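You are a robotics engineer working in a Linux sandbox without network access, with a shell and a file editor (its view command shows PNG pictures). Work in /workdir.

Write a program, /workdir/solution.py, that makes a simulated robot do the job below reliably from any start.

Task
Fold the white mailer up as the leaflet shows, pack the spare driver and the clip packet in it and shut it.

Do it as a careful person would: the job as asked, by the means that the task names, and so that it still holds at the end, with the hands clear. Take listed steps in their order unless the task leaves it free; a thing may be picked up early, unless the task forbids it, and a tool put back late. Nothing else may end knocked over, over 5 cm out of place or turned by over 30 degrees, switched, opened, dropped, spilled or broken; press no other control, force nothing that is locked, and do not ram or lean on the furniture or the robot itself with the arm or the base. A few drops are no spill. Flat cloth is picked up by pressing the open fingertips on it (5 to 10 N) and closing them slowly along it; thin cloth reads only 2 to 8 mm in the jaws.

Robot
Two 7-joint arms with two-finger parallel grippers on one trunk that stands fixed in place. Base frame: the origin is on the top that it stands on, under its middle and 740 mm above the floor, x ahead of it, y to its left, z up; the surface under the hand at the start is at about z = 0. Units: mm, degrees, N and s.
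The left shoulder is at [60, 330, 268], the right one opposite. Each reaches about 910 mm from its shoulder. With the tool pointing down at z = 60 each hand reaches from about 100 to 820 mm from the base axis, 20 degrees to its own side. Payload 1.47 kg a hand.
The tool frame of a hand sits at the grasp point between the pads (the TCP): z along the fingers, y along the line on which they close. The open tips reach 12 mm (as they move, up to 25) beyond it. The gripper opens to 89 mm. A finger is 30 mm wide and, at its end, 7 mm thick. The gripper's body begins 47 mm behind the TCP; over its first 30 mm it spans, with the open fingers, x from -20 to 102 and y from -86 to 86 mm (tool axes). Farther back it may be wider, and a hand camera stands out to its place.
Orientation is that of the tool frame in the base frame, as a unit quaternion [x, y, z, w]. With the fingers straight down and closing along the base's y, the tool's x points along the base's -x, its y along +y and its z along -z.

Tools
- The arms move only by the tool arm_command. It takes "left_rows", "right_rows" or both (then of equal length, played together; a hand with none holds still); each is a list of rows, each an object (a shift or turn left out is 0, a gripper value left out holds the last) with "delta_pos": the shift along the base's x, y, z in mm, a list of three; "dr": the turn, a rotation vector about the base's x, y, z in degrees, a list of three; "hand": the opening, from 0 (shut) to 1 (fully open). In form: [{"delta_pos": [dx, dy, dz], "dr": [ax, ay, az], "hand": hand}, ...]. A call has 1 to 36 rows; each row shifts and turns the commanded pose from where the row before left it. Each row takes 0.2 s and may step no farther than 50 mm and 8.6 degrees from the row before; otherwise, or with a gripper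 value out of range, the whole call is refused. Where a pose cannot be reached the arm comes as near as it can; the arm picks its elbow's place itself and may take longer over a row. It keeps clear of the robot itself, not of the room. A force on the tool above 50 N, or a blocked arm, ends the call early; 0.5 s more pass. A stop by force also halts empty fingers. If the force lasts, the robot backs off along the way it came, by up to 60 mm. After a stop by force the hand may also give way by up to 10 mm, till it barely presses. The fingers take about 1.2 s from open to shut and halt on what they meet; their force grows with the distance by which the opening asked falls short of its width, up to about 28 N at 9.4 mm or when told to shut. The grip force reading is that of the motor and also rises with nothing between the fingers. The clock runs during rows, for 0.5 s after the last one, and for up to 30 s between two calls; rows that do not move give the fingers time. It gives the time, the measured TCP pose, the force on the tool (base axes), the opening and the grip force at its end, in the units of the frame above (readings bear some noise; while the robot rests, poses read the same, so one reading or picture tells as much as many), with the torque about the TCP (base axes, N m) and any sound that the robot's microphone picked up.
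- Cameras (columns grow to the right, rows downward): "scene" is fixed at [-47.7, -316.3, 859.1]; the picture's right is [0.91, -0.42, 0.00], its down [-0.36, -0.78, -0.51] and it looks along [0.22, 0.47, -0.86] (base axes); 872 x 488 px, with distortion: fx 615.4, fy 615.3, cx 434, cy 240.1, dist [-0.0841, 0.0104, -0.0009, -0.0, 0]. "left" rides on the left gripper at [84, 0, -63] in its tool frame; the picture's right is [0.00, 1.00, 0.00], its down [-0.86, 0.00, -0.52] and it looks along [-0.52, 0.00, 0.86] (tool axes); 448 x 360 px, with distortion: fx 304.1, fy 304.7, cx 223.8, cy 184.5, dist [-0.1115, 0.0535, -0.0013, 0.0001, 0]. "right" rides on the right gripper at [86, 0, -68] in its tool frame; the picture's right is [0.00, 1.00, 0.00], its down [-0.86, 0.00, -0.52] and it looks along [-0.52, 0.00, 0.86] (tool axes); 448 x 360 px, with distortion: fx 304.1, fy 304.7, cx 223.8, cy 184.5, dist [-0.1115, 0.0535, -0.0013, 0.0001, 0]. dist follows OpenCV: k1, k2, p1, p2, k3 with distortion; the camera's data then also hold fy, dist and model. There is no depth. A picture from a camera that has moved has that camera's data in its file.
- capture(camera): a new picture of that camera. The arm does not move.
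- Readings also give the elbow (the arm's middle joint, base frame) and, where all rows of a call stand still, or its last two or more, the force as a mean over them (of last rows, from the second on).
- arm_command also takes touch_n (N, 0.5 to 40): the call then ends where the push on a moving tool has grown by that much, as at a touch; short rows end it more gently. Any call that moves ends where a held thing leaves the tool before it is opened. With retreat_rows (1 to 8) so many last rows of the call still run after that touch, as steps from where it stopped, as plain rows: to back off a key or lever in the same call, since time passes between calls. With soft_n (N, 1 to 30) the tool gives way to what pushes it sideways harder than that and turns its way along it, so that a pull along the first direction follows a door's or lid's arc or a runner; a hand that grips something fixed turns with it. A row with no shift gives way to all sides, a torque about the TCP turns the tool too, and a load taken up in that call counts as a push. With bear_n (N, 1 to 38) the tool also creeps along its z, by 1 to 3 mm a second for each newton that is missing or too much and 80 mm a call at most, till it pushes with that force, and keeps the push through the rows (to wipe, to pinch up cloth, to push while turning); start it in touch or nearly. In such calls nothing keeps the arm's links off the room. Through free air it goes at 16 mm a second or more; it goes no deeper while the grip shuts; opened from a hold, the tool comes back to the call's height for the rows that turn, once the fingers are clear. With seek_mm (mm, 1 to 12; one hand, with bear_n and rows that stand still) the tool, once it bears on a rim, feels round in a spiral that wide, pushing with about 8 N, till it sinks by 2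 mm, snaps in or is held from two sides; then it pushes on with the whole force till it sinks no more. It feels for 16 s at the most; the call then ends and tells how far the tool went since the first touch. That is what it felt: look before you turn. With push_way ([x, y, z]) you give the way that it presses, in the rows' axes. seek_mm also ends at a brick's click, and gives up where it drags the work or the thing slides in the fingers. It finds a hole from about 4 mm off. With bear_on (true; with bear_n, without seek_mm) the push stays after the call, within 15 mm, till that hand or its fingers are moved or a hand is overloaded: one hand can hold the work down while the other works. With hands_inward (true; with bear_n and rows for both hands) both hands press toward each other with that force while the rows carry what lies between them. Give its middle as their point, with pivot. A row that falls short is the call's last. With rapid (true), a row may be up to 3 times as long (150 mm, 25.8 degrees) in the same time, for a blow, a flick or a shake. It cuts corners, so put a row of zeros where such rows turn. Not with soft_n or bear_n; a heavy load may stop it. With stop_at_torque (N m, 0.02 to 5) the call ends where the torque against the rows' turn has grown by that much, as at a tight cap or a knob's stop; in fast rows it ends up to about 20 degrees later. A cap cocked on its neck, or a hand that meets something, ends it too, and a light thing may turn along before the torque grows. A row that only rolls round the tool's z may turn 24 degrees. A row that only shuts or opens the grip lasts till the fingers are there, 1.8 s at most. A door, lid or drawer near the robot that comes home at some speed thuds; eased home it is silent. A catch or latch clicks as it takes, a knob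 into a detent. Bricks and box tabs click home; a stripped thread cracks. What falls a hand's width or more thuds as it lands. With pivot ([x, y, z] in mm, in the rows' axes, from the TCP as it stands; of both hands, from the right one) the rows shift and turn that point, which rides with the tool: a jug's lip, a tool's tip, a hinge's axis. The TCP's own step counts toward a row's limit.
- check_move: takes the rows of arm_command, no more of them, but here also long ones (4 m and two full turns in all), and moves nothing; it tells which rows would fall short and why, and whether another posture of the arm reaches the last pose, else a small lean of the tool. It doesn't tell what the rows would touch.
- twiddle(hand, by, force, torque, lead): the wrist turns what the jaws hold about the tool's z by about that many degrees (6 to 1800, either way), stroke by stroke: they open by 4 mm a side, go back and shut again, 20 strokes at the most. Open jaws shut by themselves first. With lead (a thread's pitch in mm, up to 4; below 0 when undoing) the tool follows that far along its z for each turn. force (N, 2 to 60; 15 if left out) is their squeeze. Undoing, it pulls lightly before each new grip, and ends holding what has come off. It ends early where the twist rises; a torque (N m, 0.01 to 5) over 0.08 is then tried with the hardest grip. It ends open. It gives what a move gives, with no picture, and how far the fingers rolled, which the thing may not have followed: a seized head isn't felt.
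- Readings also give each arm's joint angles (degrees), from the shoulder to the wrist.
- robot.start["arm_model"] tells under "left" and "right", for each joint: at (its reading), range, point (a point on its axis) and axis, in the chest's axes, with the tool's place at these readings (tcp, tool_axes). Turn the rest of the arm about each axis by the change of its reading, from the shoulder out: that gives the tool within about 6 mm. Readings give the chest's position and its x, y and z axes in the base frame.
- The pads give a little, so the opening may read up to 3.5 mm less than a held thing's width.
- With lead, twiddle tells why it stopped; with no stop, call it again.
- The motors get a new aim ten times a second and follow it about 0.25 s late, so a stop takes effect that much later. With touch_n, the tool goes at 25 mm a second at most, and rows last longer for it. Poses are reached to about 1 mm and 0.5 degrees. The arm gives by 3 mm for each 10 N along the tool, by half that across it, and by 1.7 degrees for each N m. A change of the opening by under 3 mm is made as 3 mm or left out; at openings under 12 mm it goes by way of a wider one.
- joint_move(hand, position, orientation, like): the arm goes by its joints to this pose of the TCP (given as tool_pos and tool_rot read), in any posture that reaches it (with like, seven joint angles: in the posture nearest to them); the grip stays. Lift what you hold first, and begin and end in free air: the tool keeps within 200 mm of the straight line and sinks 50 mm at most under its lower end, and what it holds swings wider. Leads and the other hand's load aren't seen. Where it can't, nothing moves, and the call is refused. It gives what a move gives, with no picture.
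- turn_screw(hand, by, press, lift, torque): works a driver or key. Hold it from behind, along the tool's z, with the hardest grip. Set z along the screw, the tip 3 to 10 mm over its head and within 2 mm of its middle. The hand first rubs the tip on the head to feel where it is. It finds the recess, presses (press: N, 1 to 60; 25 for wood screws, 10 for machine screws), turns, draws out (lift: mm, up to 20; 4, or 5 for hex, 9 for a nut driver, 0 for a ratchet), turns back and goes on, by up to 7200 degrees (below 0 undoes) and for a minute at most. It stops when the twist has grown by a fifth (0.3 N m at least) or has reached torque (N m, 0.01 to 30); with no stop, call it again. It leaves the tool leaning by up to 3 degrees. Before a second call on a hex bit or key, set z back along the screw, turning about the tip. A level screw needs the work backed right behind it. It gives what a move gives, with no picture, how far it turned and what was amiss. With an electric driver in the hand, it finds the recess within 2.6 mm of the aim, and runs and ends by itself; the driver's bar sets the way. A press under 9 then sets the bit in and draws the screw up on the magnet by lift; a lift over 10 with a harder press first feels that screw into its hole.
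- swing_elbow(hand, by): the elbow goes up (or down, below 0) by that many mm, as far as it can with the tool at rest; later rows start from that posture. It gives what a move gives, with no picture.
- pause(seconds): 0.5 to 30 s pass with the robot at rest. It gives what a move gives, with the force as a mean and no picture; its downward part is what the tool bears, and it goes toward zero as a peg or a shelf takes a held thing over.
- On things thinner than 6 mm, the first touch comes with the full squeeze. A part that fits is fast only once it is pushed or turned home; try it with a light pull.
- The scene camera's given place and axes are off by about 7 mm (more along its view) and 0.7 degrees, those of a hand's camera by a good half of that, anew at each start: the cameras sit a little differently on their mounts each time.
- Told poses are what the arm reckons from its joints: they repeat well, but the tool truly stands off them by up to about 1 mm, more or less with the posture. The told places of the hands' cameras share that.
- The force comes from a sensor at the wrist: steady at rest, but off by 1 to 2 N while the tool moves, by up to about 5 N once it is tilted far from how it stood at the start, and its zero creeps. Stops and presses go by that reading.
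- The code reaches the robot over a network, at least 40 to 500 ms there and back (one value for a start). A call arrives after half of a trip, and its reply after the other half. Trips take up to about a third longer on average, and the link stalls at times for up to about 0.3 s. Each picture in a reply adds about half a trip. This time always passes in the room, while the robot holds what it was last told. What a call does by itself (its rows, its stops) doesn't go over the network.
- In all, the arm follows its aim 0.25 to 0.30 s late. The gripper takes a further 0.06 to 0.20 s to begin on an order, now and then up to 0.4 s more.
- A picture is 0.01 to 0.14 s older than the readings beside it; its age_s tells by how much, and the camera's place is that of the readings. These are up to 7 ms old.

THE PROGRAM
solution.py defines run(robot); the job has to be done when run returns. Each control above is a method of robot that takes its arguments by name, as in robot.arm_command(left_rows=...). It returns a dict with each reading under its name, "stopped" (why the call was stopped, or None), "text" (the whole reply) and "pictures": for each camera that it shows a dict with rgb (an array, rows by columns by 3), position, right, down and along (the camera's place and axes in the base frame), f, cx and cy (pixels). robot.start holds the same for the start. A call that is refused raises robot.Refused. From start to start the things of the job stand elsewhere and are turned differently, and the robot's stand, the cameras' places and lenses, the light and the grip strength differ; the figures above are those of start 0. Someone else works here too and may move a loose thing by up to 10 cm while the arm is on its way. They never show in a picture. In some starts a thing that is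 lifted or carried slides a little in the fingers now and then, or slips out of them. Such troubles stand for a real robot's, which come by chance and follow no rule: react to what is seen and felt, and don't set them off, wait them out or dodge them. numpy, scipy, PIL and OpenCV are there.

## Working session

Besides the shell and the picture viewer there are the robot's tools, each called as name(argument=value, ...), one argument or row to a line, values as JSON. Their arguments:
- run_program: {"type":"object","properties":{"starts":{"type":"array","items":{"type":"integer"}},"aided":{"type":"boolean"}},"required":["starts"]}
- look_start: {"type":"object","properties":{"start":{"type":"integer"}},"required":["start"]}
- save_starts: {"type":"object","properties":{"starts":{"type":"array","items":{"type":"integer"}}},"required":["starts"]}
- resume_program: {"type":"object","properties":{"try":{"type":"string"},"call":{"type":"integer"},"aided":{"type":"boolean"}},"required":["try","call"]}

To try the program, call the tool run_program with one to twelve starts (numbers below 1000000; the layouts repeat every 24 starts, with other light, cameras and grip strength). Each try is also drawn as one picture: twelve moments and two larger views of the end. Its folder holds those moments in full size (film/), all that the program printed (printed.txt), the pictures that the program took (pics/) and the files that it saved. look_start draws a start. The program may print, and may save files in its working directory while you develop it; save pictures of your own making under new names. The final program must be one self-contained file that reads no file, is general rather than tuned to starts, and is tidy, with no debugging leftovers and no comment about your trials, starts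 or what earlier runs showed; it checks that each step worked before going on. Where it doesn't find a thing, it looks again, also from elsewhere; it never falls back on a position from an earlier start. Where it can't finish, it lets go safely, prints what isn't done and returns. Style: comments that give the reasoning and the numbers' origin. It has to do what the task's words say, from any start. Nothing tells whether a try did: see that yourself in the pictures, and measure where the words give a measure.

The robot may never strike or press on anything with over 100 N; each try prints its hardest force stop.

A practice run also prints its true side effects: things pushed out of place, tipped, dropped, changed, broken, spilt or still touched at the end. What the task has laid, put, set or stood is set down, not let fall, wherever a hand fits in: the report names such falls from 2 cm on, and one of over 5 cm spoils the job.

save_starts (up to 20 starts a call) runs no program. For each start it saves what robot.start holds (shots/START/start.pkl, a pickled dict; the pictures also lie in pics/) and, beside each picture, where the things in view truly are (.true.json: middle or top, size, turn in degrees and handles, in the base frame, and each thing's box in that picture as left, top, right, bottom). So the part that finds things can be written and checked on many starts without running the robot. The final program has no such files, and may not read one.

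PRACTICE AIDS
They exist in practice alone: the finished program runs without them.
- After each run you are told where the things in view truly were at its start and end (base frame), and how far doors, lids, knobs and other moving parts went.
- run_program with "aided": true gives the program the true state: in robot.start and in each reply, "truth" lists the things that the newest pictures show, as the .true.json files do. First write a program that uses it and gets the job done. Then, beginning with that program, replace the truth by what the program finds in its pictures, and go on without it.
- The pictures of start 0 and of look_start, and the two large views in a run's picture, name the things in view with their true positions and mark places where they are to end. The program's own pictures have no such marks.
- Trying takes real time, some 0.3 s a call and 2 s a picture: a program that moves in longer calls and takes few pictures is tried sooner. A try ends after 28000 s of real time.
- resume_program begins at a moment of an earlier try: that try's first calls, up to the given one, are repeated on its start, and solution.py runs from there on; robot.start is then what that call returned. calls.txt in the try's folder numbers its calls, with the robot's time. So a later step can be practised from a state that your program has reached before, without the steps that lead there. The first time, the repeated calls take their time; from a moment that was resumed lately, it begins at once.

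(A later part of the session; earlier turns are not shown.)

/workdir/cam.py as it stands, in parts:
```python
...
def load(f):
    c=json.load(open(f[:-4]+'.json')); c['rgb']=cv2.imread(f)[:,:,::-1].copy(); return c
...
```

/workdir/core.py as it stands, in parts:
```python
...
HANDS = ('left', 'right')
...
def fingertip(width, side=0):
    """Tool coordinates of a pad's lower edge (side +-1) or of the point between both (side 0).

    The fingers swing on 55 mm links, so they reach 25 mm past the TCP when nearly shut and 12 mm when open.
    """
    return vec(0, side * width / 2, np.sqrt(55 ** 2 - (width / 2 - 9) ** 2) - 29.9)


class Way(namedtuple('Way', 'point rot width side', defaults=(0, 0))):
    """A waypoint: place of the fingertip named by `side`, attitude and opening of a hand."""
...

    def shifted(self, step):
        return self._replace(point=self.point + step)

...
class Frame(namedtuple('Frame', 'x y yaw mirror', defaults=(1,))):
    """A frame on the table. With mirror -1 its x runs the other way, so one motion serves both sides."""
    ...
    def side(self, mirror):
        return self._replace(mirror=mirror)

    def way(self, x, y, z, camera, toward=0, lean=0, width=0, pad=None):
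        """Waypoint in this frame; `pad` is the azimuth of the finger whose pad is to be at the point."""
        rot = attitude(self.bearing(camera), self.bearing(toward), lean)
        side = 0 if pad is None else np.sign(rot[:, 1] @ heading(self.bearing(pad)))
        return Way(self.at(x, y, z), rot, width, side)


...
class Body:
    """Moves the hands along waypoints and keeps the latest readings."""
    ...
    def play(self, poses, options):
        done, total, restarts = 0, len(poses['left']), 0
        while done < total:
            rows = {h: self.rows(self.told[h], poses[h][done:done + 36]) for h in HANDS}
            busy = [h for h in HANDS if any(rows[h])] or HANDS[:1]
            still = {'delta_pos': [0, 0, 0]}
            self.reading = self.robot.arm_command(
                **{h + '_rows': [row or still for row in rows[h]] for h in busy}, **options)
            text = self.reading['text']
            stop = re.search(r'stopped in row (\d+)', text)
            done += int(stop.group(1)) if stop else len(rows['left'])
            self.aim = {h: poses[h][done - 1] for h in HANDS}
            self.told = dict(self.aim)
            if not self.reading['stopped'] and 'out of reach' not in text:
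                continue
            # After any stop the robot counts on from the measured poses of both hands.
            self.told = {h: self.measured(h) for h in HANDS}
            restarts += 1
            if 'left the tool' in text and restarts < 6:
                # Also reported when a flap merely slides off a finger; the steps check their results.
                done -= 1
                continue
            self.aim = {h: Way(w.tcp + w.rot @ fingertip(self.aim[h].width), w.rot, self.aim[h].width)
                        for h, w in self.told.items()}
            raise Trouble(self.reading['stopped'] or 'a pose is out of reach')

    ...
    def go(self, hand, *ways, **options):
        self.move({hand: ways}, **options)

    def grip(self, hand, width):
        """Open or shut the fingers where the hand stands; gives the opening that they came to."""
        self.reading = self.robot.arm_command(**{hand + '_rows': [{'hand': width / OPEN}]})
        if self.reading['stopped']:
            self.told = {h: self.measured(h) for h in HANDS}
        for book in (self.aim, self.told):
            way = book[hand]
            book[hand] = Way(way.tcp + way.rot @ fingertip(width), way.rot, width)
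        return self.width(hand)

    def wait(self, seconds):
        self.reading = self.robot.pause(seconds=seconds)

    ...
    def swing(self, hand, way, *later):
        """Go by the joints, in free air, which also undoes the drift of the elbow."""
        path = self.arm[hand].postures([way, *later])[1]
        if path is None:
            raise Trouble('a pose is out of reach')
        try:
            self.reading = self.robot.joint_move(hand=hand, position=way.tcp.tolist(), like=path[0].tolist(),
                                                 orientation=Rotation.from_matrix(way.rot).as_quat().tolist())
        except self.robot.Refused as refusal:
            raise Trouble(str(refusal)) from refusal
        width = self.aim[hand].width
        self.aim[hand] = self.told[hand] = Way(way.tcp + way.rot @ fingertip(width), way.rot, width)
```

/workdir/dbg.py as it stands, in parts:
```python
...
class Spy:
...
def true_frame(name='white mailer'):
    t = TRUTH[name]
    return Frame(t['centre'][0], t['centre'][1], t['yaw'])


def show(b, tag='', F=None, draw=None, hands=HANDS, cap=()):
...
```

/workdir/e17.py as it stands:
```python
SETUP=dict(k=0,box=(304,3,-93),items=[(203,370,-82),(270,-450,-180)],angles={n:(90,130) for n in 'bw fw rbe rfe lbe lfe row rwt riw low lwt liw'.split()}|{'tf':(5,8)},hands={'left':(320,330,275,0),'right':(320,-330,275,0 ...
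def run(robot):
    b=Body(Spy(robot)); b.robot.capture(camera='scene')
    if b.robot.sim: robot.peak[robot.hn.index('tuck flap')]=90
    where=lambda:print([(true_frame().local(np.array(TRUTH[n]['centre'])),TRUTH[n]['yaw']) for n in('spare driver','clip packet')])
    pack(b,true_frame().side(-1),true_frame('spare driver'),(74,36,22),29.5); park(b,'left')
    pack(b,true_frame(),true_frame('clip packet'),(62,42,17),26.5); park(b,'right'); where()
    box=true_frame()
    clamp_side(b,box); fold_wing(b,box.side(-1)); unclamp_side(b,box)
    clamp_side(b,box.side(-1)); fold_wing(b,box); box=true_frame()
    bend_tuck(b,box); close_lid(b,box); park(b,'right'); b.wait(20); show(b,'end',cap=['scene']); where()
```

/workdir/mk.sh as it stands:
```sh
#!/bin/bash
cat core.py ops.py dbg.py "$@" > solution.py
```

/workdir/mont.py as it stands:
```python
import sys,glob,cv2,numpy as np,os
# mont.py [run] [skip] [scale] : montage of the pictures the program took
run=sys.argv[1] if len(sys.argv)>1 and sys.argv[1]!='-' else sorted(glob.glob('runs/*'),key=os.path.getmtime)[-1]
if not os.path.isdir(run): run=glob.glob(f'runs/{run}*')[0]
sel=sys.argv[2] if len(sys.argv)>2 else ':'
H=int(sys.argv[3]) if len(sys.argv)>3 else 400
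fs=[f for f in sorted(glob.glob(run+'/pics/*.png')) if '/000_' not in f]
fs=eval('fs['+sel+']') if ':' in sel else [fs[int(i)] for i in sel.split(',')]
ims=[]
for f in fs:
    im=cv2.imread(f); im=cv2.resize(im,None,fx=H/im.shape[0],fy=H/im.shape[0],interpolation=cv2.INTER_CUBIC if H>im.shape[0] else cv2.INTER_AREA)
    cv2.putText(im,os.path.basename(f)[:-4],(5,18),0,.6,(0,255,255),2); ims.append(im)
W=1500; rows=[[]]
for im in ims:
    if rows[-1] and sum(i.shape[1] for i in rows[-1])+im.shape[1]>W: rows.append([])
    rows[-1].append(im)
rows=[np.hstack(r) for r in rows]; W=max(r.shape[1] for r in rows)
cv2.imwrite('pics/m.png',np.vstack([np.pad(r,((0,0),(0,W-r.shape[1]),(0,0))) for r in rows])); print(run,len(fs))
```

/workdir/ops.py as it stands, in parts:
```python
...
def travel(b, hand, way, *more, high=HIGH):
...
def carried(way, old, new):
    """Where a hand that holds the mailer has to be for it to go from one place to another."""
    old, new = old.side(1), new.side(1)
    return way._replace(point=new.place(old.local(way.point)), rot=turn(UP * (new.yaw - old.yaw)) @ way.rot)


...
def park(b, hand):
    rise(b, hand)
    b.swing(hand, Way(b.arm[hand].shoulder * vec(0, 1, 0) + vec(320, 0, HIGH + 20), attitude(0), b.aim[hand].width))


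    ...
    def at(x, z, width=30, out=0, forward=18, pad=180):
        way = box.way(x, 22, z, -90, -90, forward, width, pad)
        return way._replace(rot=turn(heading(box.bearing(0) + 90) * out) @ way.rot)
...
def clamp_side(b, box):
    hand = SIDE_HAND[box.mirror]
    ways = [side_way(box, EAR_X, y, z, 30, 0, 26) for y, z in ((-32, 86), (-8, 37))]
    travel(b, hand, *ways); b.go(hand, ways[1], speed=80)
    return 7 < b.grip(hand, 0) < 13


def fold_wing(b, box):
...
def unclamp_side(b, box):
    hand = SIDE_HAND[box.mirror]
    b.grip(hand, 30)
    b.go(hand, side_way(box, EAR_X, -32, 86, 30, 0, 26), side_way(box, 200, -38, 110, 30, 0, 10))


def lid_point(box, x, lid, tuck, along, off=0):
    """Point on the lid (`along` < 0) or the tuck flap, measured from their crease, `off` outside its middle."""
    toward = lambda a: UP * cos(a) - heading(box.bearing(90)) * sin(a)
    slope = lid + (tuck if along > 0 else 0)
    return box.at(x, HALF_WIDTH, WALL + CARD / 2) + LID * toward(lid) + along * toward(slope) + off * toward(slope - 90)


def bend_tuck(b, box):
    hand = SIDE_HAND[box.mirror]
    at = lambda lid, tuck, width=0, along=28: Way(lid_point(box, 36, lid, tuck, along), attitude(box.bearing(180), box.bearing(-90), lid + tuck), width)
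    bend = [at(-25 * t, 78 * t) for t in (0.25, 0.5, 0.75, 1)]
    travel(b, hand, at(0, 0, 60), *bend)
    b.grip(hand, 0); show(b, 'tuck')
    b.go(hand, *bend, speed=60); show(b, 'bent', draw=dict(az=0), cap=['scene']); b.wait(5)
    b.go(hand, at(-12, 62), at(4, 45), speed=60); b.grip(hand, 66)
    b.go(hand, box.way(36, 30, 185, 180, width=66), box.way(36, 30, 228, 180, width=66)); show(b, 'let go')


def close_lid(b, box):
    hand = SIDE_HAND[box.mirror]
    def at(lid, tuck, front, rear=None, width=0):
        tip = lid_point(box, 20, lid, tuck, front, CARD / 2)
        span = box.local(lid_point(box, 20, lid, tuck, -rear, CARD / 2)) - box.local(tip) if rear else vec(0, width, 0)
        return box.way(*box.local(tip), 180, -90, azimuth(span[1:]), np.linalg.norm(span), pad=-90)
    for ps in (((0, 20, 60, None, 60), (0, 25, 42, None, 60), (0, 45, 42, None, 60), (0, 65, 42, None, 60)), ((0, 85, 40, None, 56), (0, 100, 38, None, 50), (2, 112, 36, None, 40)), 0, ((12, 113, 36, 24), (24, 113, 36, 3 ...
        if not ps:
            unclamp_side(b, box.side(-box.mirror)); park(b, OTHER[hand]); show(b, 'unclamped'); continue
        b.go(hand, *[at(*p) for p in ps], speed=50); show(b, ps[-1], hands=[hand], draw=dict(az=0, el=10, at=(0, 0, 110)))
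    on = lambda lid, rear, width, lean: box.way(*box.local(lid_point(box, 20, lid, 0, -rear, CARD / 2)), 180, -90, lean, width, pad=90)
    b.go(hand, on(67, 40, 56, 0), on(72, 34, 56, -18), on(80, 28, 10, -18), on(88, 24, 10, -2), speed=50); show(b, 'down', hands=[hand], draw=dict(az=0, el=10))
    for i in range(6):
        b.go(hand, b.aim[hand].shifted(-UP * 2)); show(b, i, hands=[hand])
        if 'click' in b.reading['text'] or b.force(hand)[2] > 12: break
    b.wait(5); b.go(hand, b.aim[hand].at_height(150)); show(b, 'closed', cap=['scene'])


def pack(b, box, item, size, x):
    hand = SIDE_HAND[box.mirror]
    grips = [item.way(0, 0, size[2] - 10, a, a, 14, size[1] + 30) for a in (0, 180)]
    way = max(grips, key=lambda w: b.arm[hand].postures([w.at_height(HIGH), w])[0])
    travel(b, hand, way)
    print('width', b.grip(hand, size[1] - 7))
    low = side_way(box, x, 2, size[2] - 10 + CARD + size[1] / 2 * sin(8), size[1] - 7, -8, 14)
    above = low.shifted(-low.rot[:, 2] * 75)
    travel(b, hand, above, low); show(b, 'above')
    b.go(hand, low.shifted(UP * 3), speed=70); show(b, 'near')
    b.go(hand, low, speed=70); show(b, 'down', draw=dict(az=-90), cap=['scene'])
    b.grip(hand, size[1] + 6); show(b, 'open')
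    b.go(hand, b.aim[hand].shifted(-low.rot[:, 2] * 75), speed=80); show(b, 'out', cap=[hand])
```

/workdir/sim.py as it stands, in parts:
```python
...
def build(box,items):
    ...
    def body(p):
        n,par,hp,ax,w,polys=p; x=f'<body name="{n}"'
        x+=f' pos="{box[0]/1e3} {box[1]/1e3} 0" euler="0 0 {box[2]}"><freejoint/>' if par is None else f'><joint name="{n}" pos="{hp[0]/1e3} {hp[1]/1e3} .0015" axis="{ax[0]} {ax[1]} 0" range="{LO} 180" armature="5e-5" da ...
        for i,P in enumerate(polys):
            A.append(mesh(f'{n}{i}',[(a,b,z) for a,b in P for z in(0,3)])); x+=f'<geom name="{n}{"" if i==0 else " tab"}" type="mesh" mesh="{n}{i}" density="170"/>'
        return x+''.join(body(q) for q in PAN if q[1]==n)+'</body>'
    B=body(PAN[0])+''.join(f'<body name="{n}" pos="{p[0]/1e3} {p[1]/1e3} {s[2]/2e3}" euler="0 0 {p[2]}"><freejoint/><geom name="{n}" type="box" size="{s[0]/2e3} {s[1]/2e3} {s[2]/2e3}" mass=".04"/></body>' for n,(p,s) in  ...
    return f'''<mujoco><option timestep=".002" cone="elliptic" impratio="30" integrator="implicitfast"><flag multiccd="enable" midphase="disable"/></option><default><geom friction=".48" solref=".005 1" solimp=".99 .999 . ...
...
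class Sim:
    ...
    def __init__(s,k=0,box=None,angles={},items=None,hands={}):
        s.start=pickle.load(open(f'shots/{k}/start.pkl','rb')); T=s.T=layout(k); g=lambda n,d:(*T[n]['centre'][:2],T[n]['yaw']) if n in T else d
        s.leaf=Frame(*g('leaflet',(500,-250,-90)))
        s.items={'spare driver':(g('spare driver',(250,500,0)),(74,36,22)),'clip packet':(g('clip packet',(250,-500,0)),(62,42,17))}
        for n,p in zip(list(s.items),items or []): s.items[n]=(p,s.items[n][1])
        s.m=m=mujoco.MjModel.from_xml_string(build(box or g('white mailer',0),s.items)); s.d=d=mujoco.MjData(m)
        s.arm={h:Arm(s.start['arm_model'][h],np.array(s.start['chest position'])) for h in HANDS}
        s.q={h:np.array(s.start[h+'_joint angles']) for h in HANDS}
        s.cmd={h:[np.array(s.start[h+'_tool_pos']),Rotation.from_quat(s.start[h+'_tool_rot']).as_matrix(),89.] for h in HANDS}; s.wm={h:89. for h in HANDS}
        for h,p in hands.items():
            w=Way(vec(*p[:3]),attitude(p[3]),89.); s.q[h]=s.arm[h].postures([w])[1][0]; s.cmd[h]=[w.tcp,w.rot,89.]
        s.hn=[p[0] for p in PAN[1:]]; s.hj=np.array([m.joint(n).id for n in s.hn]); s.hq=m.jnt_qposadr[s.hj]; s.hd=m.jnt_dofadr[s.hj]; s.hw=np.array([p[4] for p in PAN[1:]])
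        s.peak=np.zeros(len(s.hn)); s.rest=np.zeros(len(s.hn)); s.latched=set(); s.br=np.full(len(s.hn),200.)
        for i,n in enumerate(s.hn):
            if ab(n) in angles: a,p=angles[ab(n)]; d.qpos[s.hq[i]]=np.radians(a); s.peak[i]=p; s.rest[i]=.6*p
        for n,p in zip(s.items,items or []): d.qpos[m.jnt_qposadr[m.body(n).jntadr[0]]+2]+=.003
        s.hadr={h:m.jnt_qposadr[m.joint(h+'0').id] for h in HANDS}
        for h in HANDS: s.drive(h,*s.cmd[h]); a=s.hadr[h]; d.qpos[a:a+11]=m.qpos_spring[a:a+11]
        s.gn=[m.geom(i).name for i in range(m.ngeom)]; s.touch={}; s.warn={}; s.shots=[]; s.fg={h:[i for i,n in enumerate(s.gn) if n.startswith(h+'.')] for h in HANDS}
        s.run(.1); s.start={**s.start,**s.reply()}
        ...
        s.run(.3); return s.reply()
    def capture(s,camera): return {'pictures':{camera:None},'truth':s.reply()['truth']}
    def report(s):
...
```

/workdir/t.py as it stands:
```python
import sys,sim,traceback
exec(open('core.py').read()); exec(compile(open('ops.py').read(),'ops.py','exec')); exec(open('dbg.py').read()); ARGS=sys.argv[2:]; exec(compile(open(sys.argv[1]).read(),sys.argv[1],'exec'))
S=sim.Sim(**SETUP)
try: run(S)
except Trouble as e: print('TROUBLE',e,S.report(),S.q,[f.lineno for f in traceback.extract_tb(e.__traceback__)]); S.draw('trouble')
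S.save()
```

```bash
cd /workdir; python3 - <<'E'
s=open('e17.py').read()
s=s.replace("    pack(b,true_frame().side(-1),true_frame('spare driver')","""    it=true_frame('spare driver'); w=it.way(0,0,16,180,180,40,66); to=Frame(300,470,-20)
    travel(b,'left',w,high=130); b.grip('left',29); travel(b,'left',carried(b.aim['left'],it,to),high=130); b.grip('left',66)
    pack(b,true_frame().side(-1),to""")
open('e17.py','w').write(s)
E
python3 t.py e17.py | sed 's/b~cp:[0-9.]*//;s/b~sd:[0-9.]*//' | cut -c1-150 | grep -vE '^ *$|^wing|rlw:|llw:' | head -34
```

```text
width 35.92293949666221
above [#16 18s/1] box(309 6 -90) bw=90 fw=88 lbe=90 lfe=90 liw=90 low=90 lwt=90 rbe=90 rfe=90 riw=90 row=90 rwt=90 tf=5 L(-18 -19 90)f(-0.0 -0.0 -0.4)
near [#17 20s/1] box(312 7 -88 t1) L(-27 -2 25)f(-0.5 0.7 10.7)w36
        fw~sd:16
down [#18 20s/1] box(314 7 -87) L(-27 -4 21)f(-0.5 0.8 9.4)w36
open [#19 21s/1] box(315 7 -86) L(-27 -5 19)f(-0.0 0.0 0.0)w42
out [#20 23s/1] box(315 8 -86) L(-17 -24 91)f(-0.0 0.0 -0.0)w42
width 41.92294527595852
above [#29 34s/2] box(321 12 -82) R(18 -22 85)f(0.0 -0.0 -0.4)w42
       R.finger~t:11 
near [#30 35s/2] box(321 12 -81) R(29 -4 16)f(-0.0 -0.0 -0.4)w42
down [#31 36s/2] box(322 12 -81) R(29 -5 13)f(0.0 -0.0 -0.4)w42
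open [#32 37s/3] box(322 13 -81) R(30 -6 14)f(0.0 -0.0 0.0)w48
out [#33 38s/3] box(322 13 -81) R(18 -23 86)f(0.0 0.0 -0.0)w48
[(array([-27.6,  -7.8,  14. ]), -174), (array([29.3, -6.7, 12. ]), 6)]
       L.pad~tf:6 
       L.pad~tf:9 
       R.pad~tf:3 
tuck [#72 85s/11] box(326 15 -80) bw=91 l=-2 L(-80 -11 37)f(-2.8 -0.0 -0.0)w9 R(36 49 185)f(0.0 0.5 2.8)w3
bent [#73 87s/12] box(326 15 -80) bw=87 l=-19 tf=75 L(-80 -11 37)f(-2.8 -0.0 -0.0)w9 R(36 67 168)f(-0.2 -0.8 3.2)w3
let go [#77 98s/14] box(326 15 -80) bw=90 l=-5 tf=45 L(-80 -11 37)f(-2.8 -0.0 -0.0)w9 R(36 30 228)f(0.0 0.0 -0.0)w66
       L.wrist~R.camera:12   !arms=-12
(0, 65, 42, None, 60) [#78 100s/15] box(326 15 -80) bw=92 l=-2 tf=67 R(20 42 179)f(-0.2 0.3 1.4)w60
       R.finger~tf:1.6 
(2, 112, 36, None, 40) [#79 102s/15] box(326 15 -80) bw=91 tf=111 R(20 32 147)f(-0.1 -0.2 2.7)w40
       R.finger~tf:3 R.pad~l:2 R.pad~tf:3 
unclamped [#83 107s/16] box(325 14 -81) l=-3 tf=112 R(18 34 147)f(-0.9 -0.2 2.2)w40
       R.pad~l:1.4 R.pad~tf:3   !left limit=6
(24, 113, 36, 30) [#84 108s/16] box(324 16 -80) bw=94 l=13 tf=118 R(21 7 126)f(-1.0 0.9 3.5)w40
       R.pad~l:5 R.pad~tf:3  
(48, 114, 33, 36) [#85 109s/16] box(324 17 -80) bw=92 l=42 rlw=96 R(22 -12 102)f(-1.7 -0.3 3.4)w41
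       R.pad~l:7 R.pad~tf:5   llw~tf:1.2 rlw~tf:2
(57, 114, 32, 36) [#86 110s/17] box(325 19 -80) l=54 tf=115 R(24 -18 92)f(-1.0 -0.7 2.6)w40
       R.pad~l:5 R.pad~tf:3  
```

```bash
cd /workdir; python3 - <<'E'
s=open('sim.py').read()
s=s.replace("""        for i,P in enumerate(polys):
""","""        for i,P in enumerate(polys):
            if len(P)==4:
                lo,hi=np.min(P,0)/1e3,np.max(P,0)/1e3; c,e=(lo+hi)/2,(hi-lo)/2; x+=f'<geom name="{n}{"" if i==0 else " tab"}" type="box" pos="{c[0]} {c[1]} .0015" size="{e[0]} {e[1]-.001*(i==0 and "inner" in n)} .0015" density="170"/>'; continue
""")
open('sim.py','w').write(s)
s=open('core.py').read()
s=s.replace("""    def shifted(self, step):""","""    def opened(self, width):
        \"\"\"The same pose with another opening, which moves the fingertips.\"\"\"
        return Way(self.tcp + self.rot @ fingertip(width), self.rot, width)

    def shifted(self, step):""")
s=s.replace("""            way = book[hand]
            book[hand] = Way(way.tcp + way.rot @ fingertip(width), way.rot, width)""","""            book[hand] = book[hand].opened(width)""")
s=s.replace("""        width = self.aim[hand].width
        self.aim[hand] = self.told[hand] = Way(way.tcp + way.rot @ fingertip(width), way.rot, width)""","""        self.aim[hand] = self.told[hand] = way.opened(self.aim[hand].width)""")
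s=s.replace("""            self.aim = {h: Way(w.tcp + w.rot @ fingertip(self.aim[h].width), w.rot, self.aim[h].width)
                        for h, w in self.told.items()}""","""            self.aim = {h: self.told[h].opened(self.aim[h].width) for h in HANDS}""")
open('core.py','w').write(s)
s=open('ops.py').read()
s=s.replace("a, a, 14, size[1] + 30) for a","a, a, 14, size[1]).opened(size[1] + 24) for a")
s=s.replace("at(-12, 62), at(4, 45)","at(-14, 62), at(-4, 45)").replace("lid_point(box, 36, lid, tuck, along)","lid_point(box, 44, lid, tuck, along)").replace("box.way(36, 30, 185, 180, width=66), box.way(36, 30, 228","box.way(44, 32, 185, 180, width=66), box.way(44, 32, 228")
open('ops.py','w').write(s)
E
python3 t.py e17.py | sed 's/b~cp:[0-9.]*//;s/b~sd:[0-9.]*//' | cut -c1-150 | grep -vE '^ *$|^wing|^ *[RL].(pad|finger|rib)~[a-z]*:[0-9.]* *$|^\(' | head -44
```

```text
width 35.92293949663559
above [#17 19s/1] box(304 3 -93) bw=90 fw=88 lbe=90 lfe=90 liw=90 low=90 lwt=90 rbe=90 rfe=90 riw=90 row=90 rwt=90 tf=5 L(-19 -16 90)f(-0.0 -0.0 -0.4)
near [#18 20s/1] box(304 3 -93) L(-29 0 25)f(1.1 -5.5 12.2)w36
        fw~sd:13
down [#19 21s/1] box(304 3 -93) L(-29 -1 23)f(0.5 -7.2 14.8)w36
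open [#20 22s/1] box(304 3 -93) L(-29 2 19)f(-0.0 -0.0 0.0)w42
out [#21 23s/1] box(304 3 -93) L(-19 -16 91)f(-0.0 0.0 -0.0)w42
width 41.92293949643032
above [#30 34s/2] box(304 3 -93) R(16 -16 85)f(0.0 -0.0 -0.4)w42
near [#31 36s/2] box(304 3 -93) R(26 2 16)f(-0.0 -0.0 -0.4)w42
down [#32 36s/2] box(304 3 -93) R(26 2 13)f(0.0 -0.0 -0.4)w42
open [#33 37s/2] box(304 3 -93) R(26 2 14)f(0.1 -0.0 0.1)w48
out [#34 39s/2] box(304 3 -93) R(16 -16 86)f(0.0 0.0 -0.0)w48
[(array([-30.1,   0.4,  14. ]), 177), (array([26. ,  1.4, 11. ]), -3)]
       L.finger~llw:3 L.rib~llw:3 
       L.finger~llw:4 L.pad~l:3 L.pad~llw:3 L.pad~tf:1.6
       R.finger~rlw:3 R.rib~rlw:4  
       R.finger~rlw:3 R.pad~l:0.5 R.pad~rlw:3 R.pad~tf:2  
tuck [#73 86s/7] box(304 3 -93) bw=91 l=-2 L(-80 -8 37)f(-0.8 -0.0 0.0)w9 R(44 49 185)f(-0.0 0.4 3.7)w3
bent [#74 88s/7] box(304 3 -93) bw=87 l=-19 tf=75 L(-80 -8 37)f(-0.8 -0.0 0.0)w9 R(44 67 168)f(-0.1 -0.7 3.6)w2
let go [#78 98s/9] box(304 3 -93) bw=90 l=-10 tf=46 L(-80 -8 37)f(-0.8 -0.0 0.0)w9 R(44 32 228)f(0.0 0.0 -0.0)w66
       R.pad~l:8 R.pad~tf:6  
unclamped [#84 107s/10] box(304 3 -93 t1) R(20 32 146)f(0.0 0.7 0.5)w40
       R.body~tf:3 R.link~tf:1.1 R.pad~l:2  
       R.body~tf:11 R.link~tf:11  
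       R.body~tf:10 R.link~tf:13 
       R.body~tf:12 R.link~tf:14  
down [#89 114s/12] box(211 8 -93) bw=90 l=-31 tf=118 R(20 68 78)f(-0.1 2.9 22.2)w44
       R.body~tf:26 R.link~l:30 R.link~tf:28 bw~sd:0.9   llw~tf:7 rlw~tf:8
0 [#90 115s/12] box(211 8 -93) R(20 68 78)f(-0.0 3.1 26.9)w44
       R.body~tf:13 R.link~l:29 R.link~tf:27 llw~tf:10 rlw~tf:11
closed [#92 121s/14] box(239 6 -93 t5) bw=89 llw=95 l=-17 rlw=95 tf=101 R(20 39 151)f(0.0 -0.0 -1.2)w44
       R.body~tf:21 R.link~l:30 R.link~tf:29 R.pad~l:5   llw~tf:10 rlw~tf:11
end [#95 143s/18] box(338 -294 -180 t7)
       R.link~l:27 R.link~tf:28 R.pad~l:8  
[(array([-30.,  -9., 194.]), 91), (array([ 22., -11., 192.]), -88)]
```

```bash
cd /workdir; python3 - <<'E'
s=open('ops.py').read()
s=s.replace("    above = low.shifted(-low.rot[:, 2] * 75)\n","    above = low._replace(point=box.at(x - 10, 2, 90))\n")
s=s.replace("    for ps in (((0, 20, 60, None, 60), (0, 25, 42, None, 60), (0, 45, 42, None, 60), (0, 65, 42, None, 60)),","    b.go(hand, *[box.way(20, y, z, 180, width=50, pad=-90) for y, z in ((85, 228), (85, 184), (24, 184))], speed=80); show(b, 'swept', hands=[hand])\n    for ps in (((0, 65, 41, None, 56),),")
open('ops.py','w').write(s)
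E
python3 t.py e17.py | sed 's/b~cp:[0-9.]*//;s/b~sd:[0-9.]*//' | cut -c1-150 | grep -vE '^ *$|^wing|^ *[RL].(pad|finger|rib)~[a-z]*:[0-9.]* *$' | sed -n '3,4p;20,60p' | grep -v 'R.pad~l:[0-9]* R.pad~tf:[0-9]* *$'; ./mk.sh e17.py
```

```text
near [#18 20s/1] box(304 3 -93) L(-29 2 21)f(0.0 -0.0 -0.4)w36
down [#19 21s/1] box(304 3 -93) L(-29 2 18)f(-0.0 -0.0 -0.4)w36
let go [#78 98s/10] box(304 3 -93) bw=90 l=-10 tf=46 L(-80 -8 37)f(-0.8 -0.0 0.0)w9 R(44 32 228)f(0.0 0.0 -0.0)w66
swept [#79 101s/10] box(304 3 -93) bw=93 l=-2 tf=49 R(20 49 184)f(0.0 0.7 0.4)w50
(0, 65, 41, None, 56) [#80 101s/10] box(304 3 -93) l=1 tf=59 R(20 41 178)f(0.0 0.5 1.3)w56
(2, 112, 36, None, 40) [#81 103s/10] box(304 3 -93) bw=91 tf=111 R(20 32 147)f(0.0 -0.3 3.1)w40
       R.finger~tf:3 R.pad~tf:4  
unclamped [#85 108s/11] box(304 3 -93) R(20 32 147)f(0.0 -0.1 2.6)w40
(24, 113, 36, 30) [#86 109s/11] box(304 3 -93) bw=94 l=16 tf=115 R(20 5 127)f(-0.0 0.5 4.2)w40
(48, 114, 33, 36) [#87 110s/11] box(304 3 -93) bw=92 l=44 R(20 -13 102)f(-0.1 -0.3 3.0)w41
(57, 114, 32, 36) [#88 111s/12] box(304 3 -93) l=54 R(20 -18 92)f(-0.1 -0.6 2.8)w41
(66, 108, 32, 40) [#89 112s/12] box(305 3 -93) bw=91 l=64 tf=106 R(20 -23 81)f(-0.0 -1.2 2.7)w46
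down [#90 115s/13] box(302 3 -93) bw=92 l=85 tf=94 R(20 -24 69)f(-0.0 0.6 1.2)w10
       R.finger~l:3 R.pad~l:3 R.pad~tf:1.2   fw~tf:1.5
0 [#91 116s/13] box(302 3 -93) l=87 tf=92 R(20 -24 67)f(-0.0 0.4 1.6)w10
       R.finger~l:1.8 fw~tf:0.9
1 [#92 116s/13] box(302 3 -93) l=89 tf=90 R(20 -24 65)f(-0.0 0.4 1.6)w10
       R.finger~l:1.7 fw~tf:0.8
2 [#93 117s/13] box(302 3 -93) l=91 tf=88 R(20 -24 63)f(-0.0 0.4 1.6)w10
       R.finger~l:1.6 fw~tf:0.7
3 [#94 118s/13] box(302 3 -93) R(20 -24 62)f(-0.0 0.4 4.6)w10
       R.finger~l:5 b~tf:2 fw~tf:0.5
4 [#95 118s/13] box(302 3 -93) R(20 -24 62)f(-0.0 0.3 9.6)w10
       R.finger~l:10 b~tf:5 fw~tf:0.5
5 [#96 119s/13] box(302 3 -93) R(20 -24 62)f(-0.0 0.3 14.5)w10
       R.finger~l:15 b~tf:8 fw~tf:0.6
closed [#98 125s/13] box(301 3 -93) bw=90 l=90 tf=90 R(20 -24 150)f(-0.0 0.0 -0.0)w10
       R.finger~l:14  b~tf:8 fw~tf:1.2
end [#101 147s/14] box(301 3 -93)
       fw~tf:0.7
[(array([-30.3,   5.4,  14. ]), 176), (array([25.8,  4.4, 11. ]), -4)]
```

resume_program(
  try="036_start24",
  call=266,
  aided=true,
)

```text
start 24: the program crashed; ended at 543 s after 25 calls; force stops 0; side effects: none; picture: runs/037_start24/film.png
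truly, at the start (base frame, mm): white mailer middle [70.0, 152.0, 2.0], turned -85.0 degrees; spare driver middle [203.0, 370.0, 11.0], turned -82.0 degrees; clip packet middle [217.0, -117.0, 9.0], turned -59.0 degrees; leaflet middle [486.0, 128.0, 133.0], turned -81.0 degrees; white mailer tuck flap middle [304.0, 173.0, 2.0], turned to -0.0 degrees (shut 90.0, open 0.0); white mailer right lid wing middle [237.0, 72.0, 2.0], turned to 0.0 degrees (shut 90.0, open 0.0); white mailer lid middle [229.0, 167.0, 2.0], turned to -0.0 degrees (shut 90.0, open 0.0)
truly, at the end (base frame, mm): white mailer middle [304.0, 4.0, 2.0], turned -93.0 degrees; spare driver middle [307.0, 34.0, 14.0], turned 177.0 degrees; white mailer inside top [308.0, 3.0, 3.0], turned -93.0 degrees; clip packet middle [270.0, -450.0, 9.0], turned -180.0 degrees; white mailer left lid wing middle [359.0, 96.0, 112.0], turned to -1.3 degrees (shut 90.0, open 0.0); white mailer right lid wing middle [349.0, -94.0, 112.0], turned to -1.1 degrees (shut 90.0, open 0.0); white mailer left wall top middle [308.0, 84.0, 64.0], turned to 93.7 degrees (shut 90.0, open 0.0); white mailer right wall top middle [300.0, -76.0, 65.0], turned to 79.1 degrees (shut 90.0, open 0.0); leaflet middle [500.0, 124.0, 133.0], turned -81.0 degrees; white mailer tuck flap middle [352.0, 1.0, 187.0], turned to 4.5 degrees (shut 90.0, open 0.0); white mailer left outer wall middle [308.0, 87.0, 33.0], turned to 89.6 degrees (shut 90.0, open 0.0); white mailer left front ear middle [280.0, 85.0, 32.0], turned to 89.4 degrees (shut 90.0, open 0.0); white mailer left inner wall middle [308.0, 80.0, 33.0], turned to 85.6 degrees (shut 90.0, open 0.0); white mailer right outer wall middle [300.0, -80.0, 33.0], turned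 to 89.6 degrees (shut 90.0, open 0.0); white mailer right inner wall middle [301.0, -73.0, 35.0], turned to 100.1 degrees (shut 90.0, open 0.0); white mailer lid middle [354.0, 1.0, 112.0], turned to 0.0 degrees (shut 90.0, open 0.0)
truly, parts that move: white mailer tuck flap turns from 90 (shut) to 0 (open) degrees: -0 at the start, -0 to 4.5 on the way, 4.5 at the end; white mailer right lid wing turns from 90 (shut) to 0 (open) degrees: 0 at the start, -1.1 to 0 on the way, -1.1 at the end; white mailer lid turns from 90 (shut) to 0 (open) degrees: -0 at the start, -0 to -0 on the way, 0 at the end; white mailer left inner wall turns from 90 (shut) to 0 (open) degrees: 125.6 at the start, 85.6 to 125.6 on the way, 85.6 at the end; white mailer left wall top turns from 90 (shut) to 0 (open) degrees: 47.5 at the start, 47.5 to 94.9 on the way, 93.7 at the end; white mailer left outer wall turns from 90 (shut) to 0 (open) degrees: 90.5 at the start, 89.6 to 90.5 on the way, 89.6 at the end; white mailer right wall top turns from 90 (shut) to 0 (open) degrees: 80.9 at the start, 79.1 to 80.9 on the way, 79.1 at the end; white mailer right front ear turns from 90 (shut) to 0 (open) degrees: 89.4 at the start, 89.4 to 89.4 on the way, 89.4 at the end
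width 36.0
above [#17 533s/122] box(304 4 -93) bw=90 fw=89 lfe=89 liw=86 llw=-1 low=90 lwt=94 rfe=89 riw=100 rlw=-1 row=90 rwt=79 tf=4 L(-20 1 91)f(-0.2 -0.1 -0.1)w36
near [#18 535s/125] box(304 4 -93) L(-30 2 20)f(-0.5 -0.3 -0.2)w36
down [#19 535s/127] box(304 4 -93) L(-30 2 18)f(-0.4 -0.1 -0.1)w36
open [#21 537s/130] box(304 4 -93) L(-30 2 18)f(-0.4 -0.1 0.3)w42
out [#22 539s/131] box(304 4 -93) L(-20 -17 91)f(-0.6 -0.3 0.3)w42
Traceback (most recent call last):
  File "solution.py", line 718, in run
    pack(b,true_frame(),true_frame('clip packet'),(62,42,17),26.5); park(b,'right'); where()
                        ~~~~~~~~~~^^^^^^^^^^^^^^^
  File "solution.py", line 695, in true_frame
    t = TRUTH[name]
        ~~~~~^^^^^^
KeyError: 'clip packet'
```

```bash
cd /workdir; cat > e18.py <<'E'
def run(robot):
    b=Body(Spy(robot)); b.robot.capture(camera='scene')
    pack(b,true_frame(),Frame(270,-450,180),(62,42,17),26.5); park(b,'right')
    box=true_frame()
    clamp_side(b,box); fold_wing(b,box.side(-1)); unclamp_side(b,box)
    clamp_side(b,box.side(-1)); fold_wing(b,box); box=true_frame()
    bend_tuck(b,box); close_lid(b,box); park(b,'right'); b.wait(20); show(b,'end',cap=['scene'])
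E
./mk.sh e18.py
```

```text
(no output)
```

resume_program(
  try="037_start24",
  call=291,
  aided=true,
)

```text
start 24: the program ran to its end; ended at 705 s after 87 calls; force stops 0; side effects: none; picture: runs/038_start24/film.png
truly, at the start (base frame, mm): white mailer middle [70.0, 152.0, 2.0], turned -85.0 degrees; spare driver middle [203.0, 370.0, 11.0], turned -82.0 degrees; clip packet middle [217.0, -117.0, 9.0], turned -59.0 degrees; leaflet middle [486.0, 128.0, 133.0], turned -81.0 degrees; white mailer tuck flap middle [304.0, 173.0, 2.0], turned to -0.0 degrees (shut 90.0, open 0.0); white mailer right lid wing middle [237.0, 72.0, 2.0], turned to 0.0 degrees (shut 90.0, open 0.0); white mailer lid middle [229.0, 167.0, 2.0], turned to -0.0 degrees (shut 90.0, open 0.0)
truly, at the end (base frame, mm): spare driver middle [300.0, 38.0, 14.0], turned 176.0 degrees; white mailer left wall top middle [301.0, 86.0, 65.0], turned to 90.2 degrees (shut 90.0, open 0.0); leaflet middle [500.0, 124.0, 133.0], turned -81.0 degrees; white mailer right wall top middle [292.0, -74.0, 65.0], turned to 75.9 degrees (shut 90.0, open 0.0); white mailer left outer wall middle [302.0, 89.0, 33.0], turned to 89.6 degrees (shut 90.0, open 0.0); white mailer left inner wall middle [301.0, 82.0, 34.0], turned to 89.2 degrees (shut 90.0, open 0.0); white mailer right outer wall middle [292.0, -77.0, 33.0], turned to 89.7 degrees (shut 90.0, open 0.0); white mailer lid middle [297.0, 6.0, 62.0], turned to 91.5 degrees (shut 90.0, open 0.0); white mailer back wall middle [345.0, 3.0, 33.0], turned to 91.2 degrees (shut 90.0, open 0.0); white mailer front wall middle [248.0, 9.0, 33.0], turned to 89.2 degrees (shut 90.0, open 0.0); white mailer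 tuck flap middle [251.0, 8.0, 32.0], turned to 88.1 degrees (shut 90.0, open 0.0)
truly, parts that move: white mailer tuck flap turns from 90 (shut) to 0 (open) degrees: -0 at the start, -0 to 118.3 on the way, 88.1 at the end; white mailer right lid wing turns from 90 (shut) to 0 (open) degrees: 0 at the start, -1.1 to 172 on the way, 95.2 at the end; white mailer lid turns from 90 (shut) to 0 (open) degrees: -0 at the start, -12.9 to 91.5 on the way, 91.5 at the end; white mailer left lid wing turns from 90 (shut) to 0 (open) degrees: -1.3 at the start, -1.3 to 172 on the way, 95 at the end; white mailer left wall top turns from 90 (shut) to 0 (open) degrees: 93.7 at the start, 90.2 to 93.7 on the way, 90.2 at the end; white mailer right wall top turns from 90 (shut) to 0 (open) degrees: 79.1 at the start, 75.9 to 79.1 on the way, 75.9 at the end; white mailer left outer wall turns from 90 (shut) to 0 (open) degrees: 89.6 at the start, 89.6 to 90.4 on the way, 89.6 at the end; white mailer left inner wall turns from 90 (shut) to 0 (open) degrees: 85.6 at the start, 85.6 to 89.2 on the way, 89.2 at the end
 -0.6 -1.5)w46
wing [#27 584s/100] box(305 5 -93) bw=90 llw=157 l=-2 L(-56 47 124)f(-0.0 -1.9 -0.6)w15
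wing [#28 586s/103] box(304 5 -92) llw=172 l=-0 L(-55 49 124)f(-0.3 -0.8 -0.7)w7
wing done [#31 590s/113] box(305 5 -93) llw=97 L(-130 38 120)f(0.1 -0.8 -0.6)w44
wing [#44 615s/151] box(303 5 -94 t1) bw=91 liw=88 lwt=93 l=6 rlw=29 rwt=77 R(116 46 110)f(0.3 1.8 -1.3)w30
wing [#45 616s/154] box(304 4 -93 t1) l=-1 rlw=99 R(77 40 118)f(1.4 0.3 -1.6)w46
wing [#46 618s/158] box(304 5 -93) bw=90 l=-2 rlw=157 R(57 49 124)f(0.1 -1.1 -1.0)w15
wing [#47 620s/162] box(304 5 -93) l=0 rlw=172 R(58 48 124)f(0.0 -0.6 -0.8)w7
wing done [#50 624s/172] box(304 5 -93) l=-1 rlw=96 R(131 39 120)f(-0.5 -0.0 -0.8)w44
tuck [#55 633s/187] box(304 5 -93) l=1 tf=0 L(-79 -7 37)f(-0.8 -0.6 0.2)w10 R(44 49 184)f(0.0 0.0 0.0)w3
bent [#56 635s/193] box(306 5 -92) bw=86 l=-13 tf=70 L(-80 -6 37)f(-0.1 3.1 0.5)w10 R(44 64 169)f(-0.5 -2.5 4.5)w3
let go [#61 646s/218] box(304 5 -93) bw=89 l=-0 tf=32 L(-80 -7 37)f(-0.6 -0.4 0.1)w10 R(44 32 227)f(-0.2 -0.0 -0.3)w66
swept [#62 649s/225] box(304 5 -93) bw=91 l=6 riw=102 tf=34 R(20 49 184)f(-0.1 0.7 0.2)w50
(0, 65, 41, None, 56) [#63 650s/227] box(304 5 -93) l=9 tf=44 R(20 41 179)f(-0.0 0.5 1.2)w56
(2, 112, 36, None, 40) [#64 652s/231] box(304 5 -93) l=8 tf=106 R(20 32 148)f(0.2 -0.8 5.0)w40
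unclamped [#68 660s/244] box(304 5 -93) lwt=91 tf=108 R(20 32 147)f(-0.5 -0.6 4.0)w40
(24, 113, 36, 30) [#69 662s/247] box(303 5 -93) l=20 tf=116 R(20 6 127)f(0.0 1.8 3.2)w36
(48, 114, 33, 36) [#70 663s/251] box(300 6 -93) llw=95 l=40 rlw=95 tf=117 R(20 -9 103)f(-0.8 0.5 3.5)w42
(57, 114, 32, 36) [#71 664s/254] box(300 5 -93) l=50 tf=118 R(20 -14 93)f(-1.4 -0.5 3.7)w40
(66, 108, 32, 40) [#72 666s/256] box(303 6 -93) l=61 tf=107 R(20 -21 82)f(-0.1 -2.0 5.5)w46
   ! stopped in row 13 (right hand): the held thing left the tool; the commanded pose is now the measured one
down [#74 669s/266] box(297 6 -93) liw=89 l=86 rwt=76 tf=94 R(20 -19 69)f(0.4 0.6 1.2)w10
0 [#75 670s/268] box(297 6 -93) l=87 tf=92 R(20 -19 68)f(-1.2 1.0 2.4)w10
1 [#76 671s/269] box(297 6 -93) l=90 tf=90 R(20 -19 65)f(-0.3 0.2 2.6)w10
2 [#77 672s/271] box(297 6 -93) l=92 tf=88 R(20 -20 63)f(-0.0 0.1 3.5)w10
3 [#78 672s/273] box(297 6 -93) R(20 -19 63)f(1.0 -0.2 5.6)w10
4 [#79 673s/275] box(297 6 -93) R(20 -18 63)f(2.9 0.9 9.5)w10
5 [#80 674s/276] box(297 6 -93) R(20 -17 62)f(4.4 0.9 13.3)w11
closed [#82 681s/288] box(297 6 -93) R(21 -19 151)f(0.0 -0.1 -0.2)w10
end [#86 705s/305] box(297 6 -93)
```

```bash
cd /workdir
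python3 mont.py 038 -1 488
```

```text
runs/038_start24 1
```

View /workdir/pics/m.png

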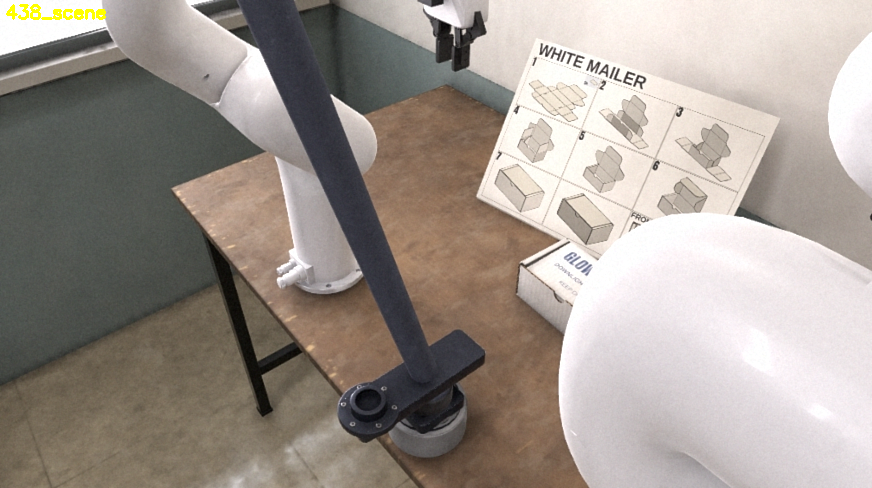

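```bash
cd /workdir; cat > x.py <<'E'
import cv2,numpy as np,pickle
I=[]
for k in range(24):
    st=pickle.load(open(f'shots/{k}/start.pkl','rb')); im=np.array(st['pictures']['scene']['rgb'])[:,:,::-1]
    im=cv2.resize(im,(400,224),interpolation=cv2.INTER_AREA); cv2.putText(im,str(k),(4,18),0,.6,(0,255,255),2); I.append(im)
cv2.imwrite('pics/m.png',np.vstack([np.hstack(I[i:i+4]) for i in range(0,24,4)]))
print({k:(v if k!='rgb' else v.shape) for k,v in st['pictures']['left'].items()})
E
python3 x.py; cat cam.py
```

```text
{'position': array([377. , -13. , 357.3]), 'right': array([ 0.0011,  1.    , -0.    ]), 'down': array([ 0.8563, -0.0009,  0.5165]), 'along': array([ 5.165e-01, -6.000e-04, -8.563e-01]), 'f': 304.1, 'cx': 223.8, 'cy': 184.5, 'fy': 304.7, 'dist': array([-1.115e-01,  5.350e-02, -1.300e-03,  1.000e-04,  0.000e+00]), 'model': 'radial', 'age_s': 0.123, 'rgb': (360, 448, 3)}
import numpy as np,cv2,json
def load(f):
    c=json.load(open(f[:-4]+'.json')); c['rgb']=cv2.imread(f)[:,:,::-1].copy(); return c
def proj(c,P):
    P=np.asarray(P,float); d=P-np.array(c['position']); z=d@np.array(c['along'])
    x=d@np.array(c['right'])/z; y=d@np.array(c['down'])/z
    k1,k2,p1,p2,k3=c.get('dist',[0]*5); r=x*x+y*y; g=1+r*(k1+r*(k2+r*k3))
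    return np.stack([c['cx']+c['f']*(x*g+2*p1*x*y+p2*(r+2*x*x)),c['cy']+c.get('fy',c['f'])*(y*g+p1*(r+2*y*y)+2*p2*x*y)],-1)
```

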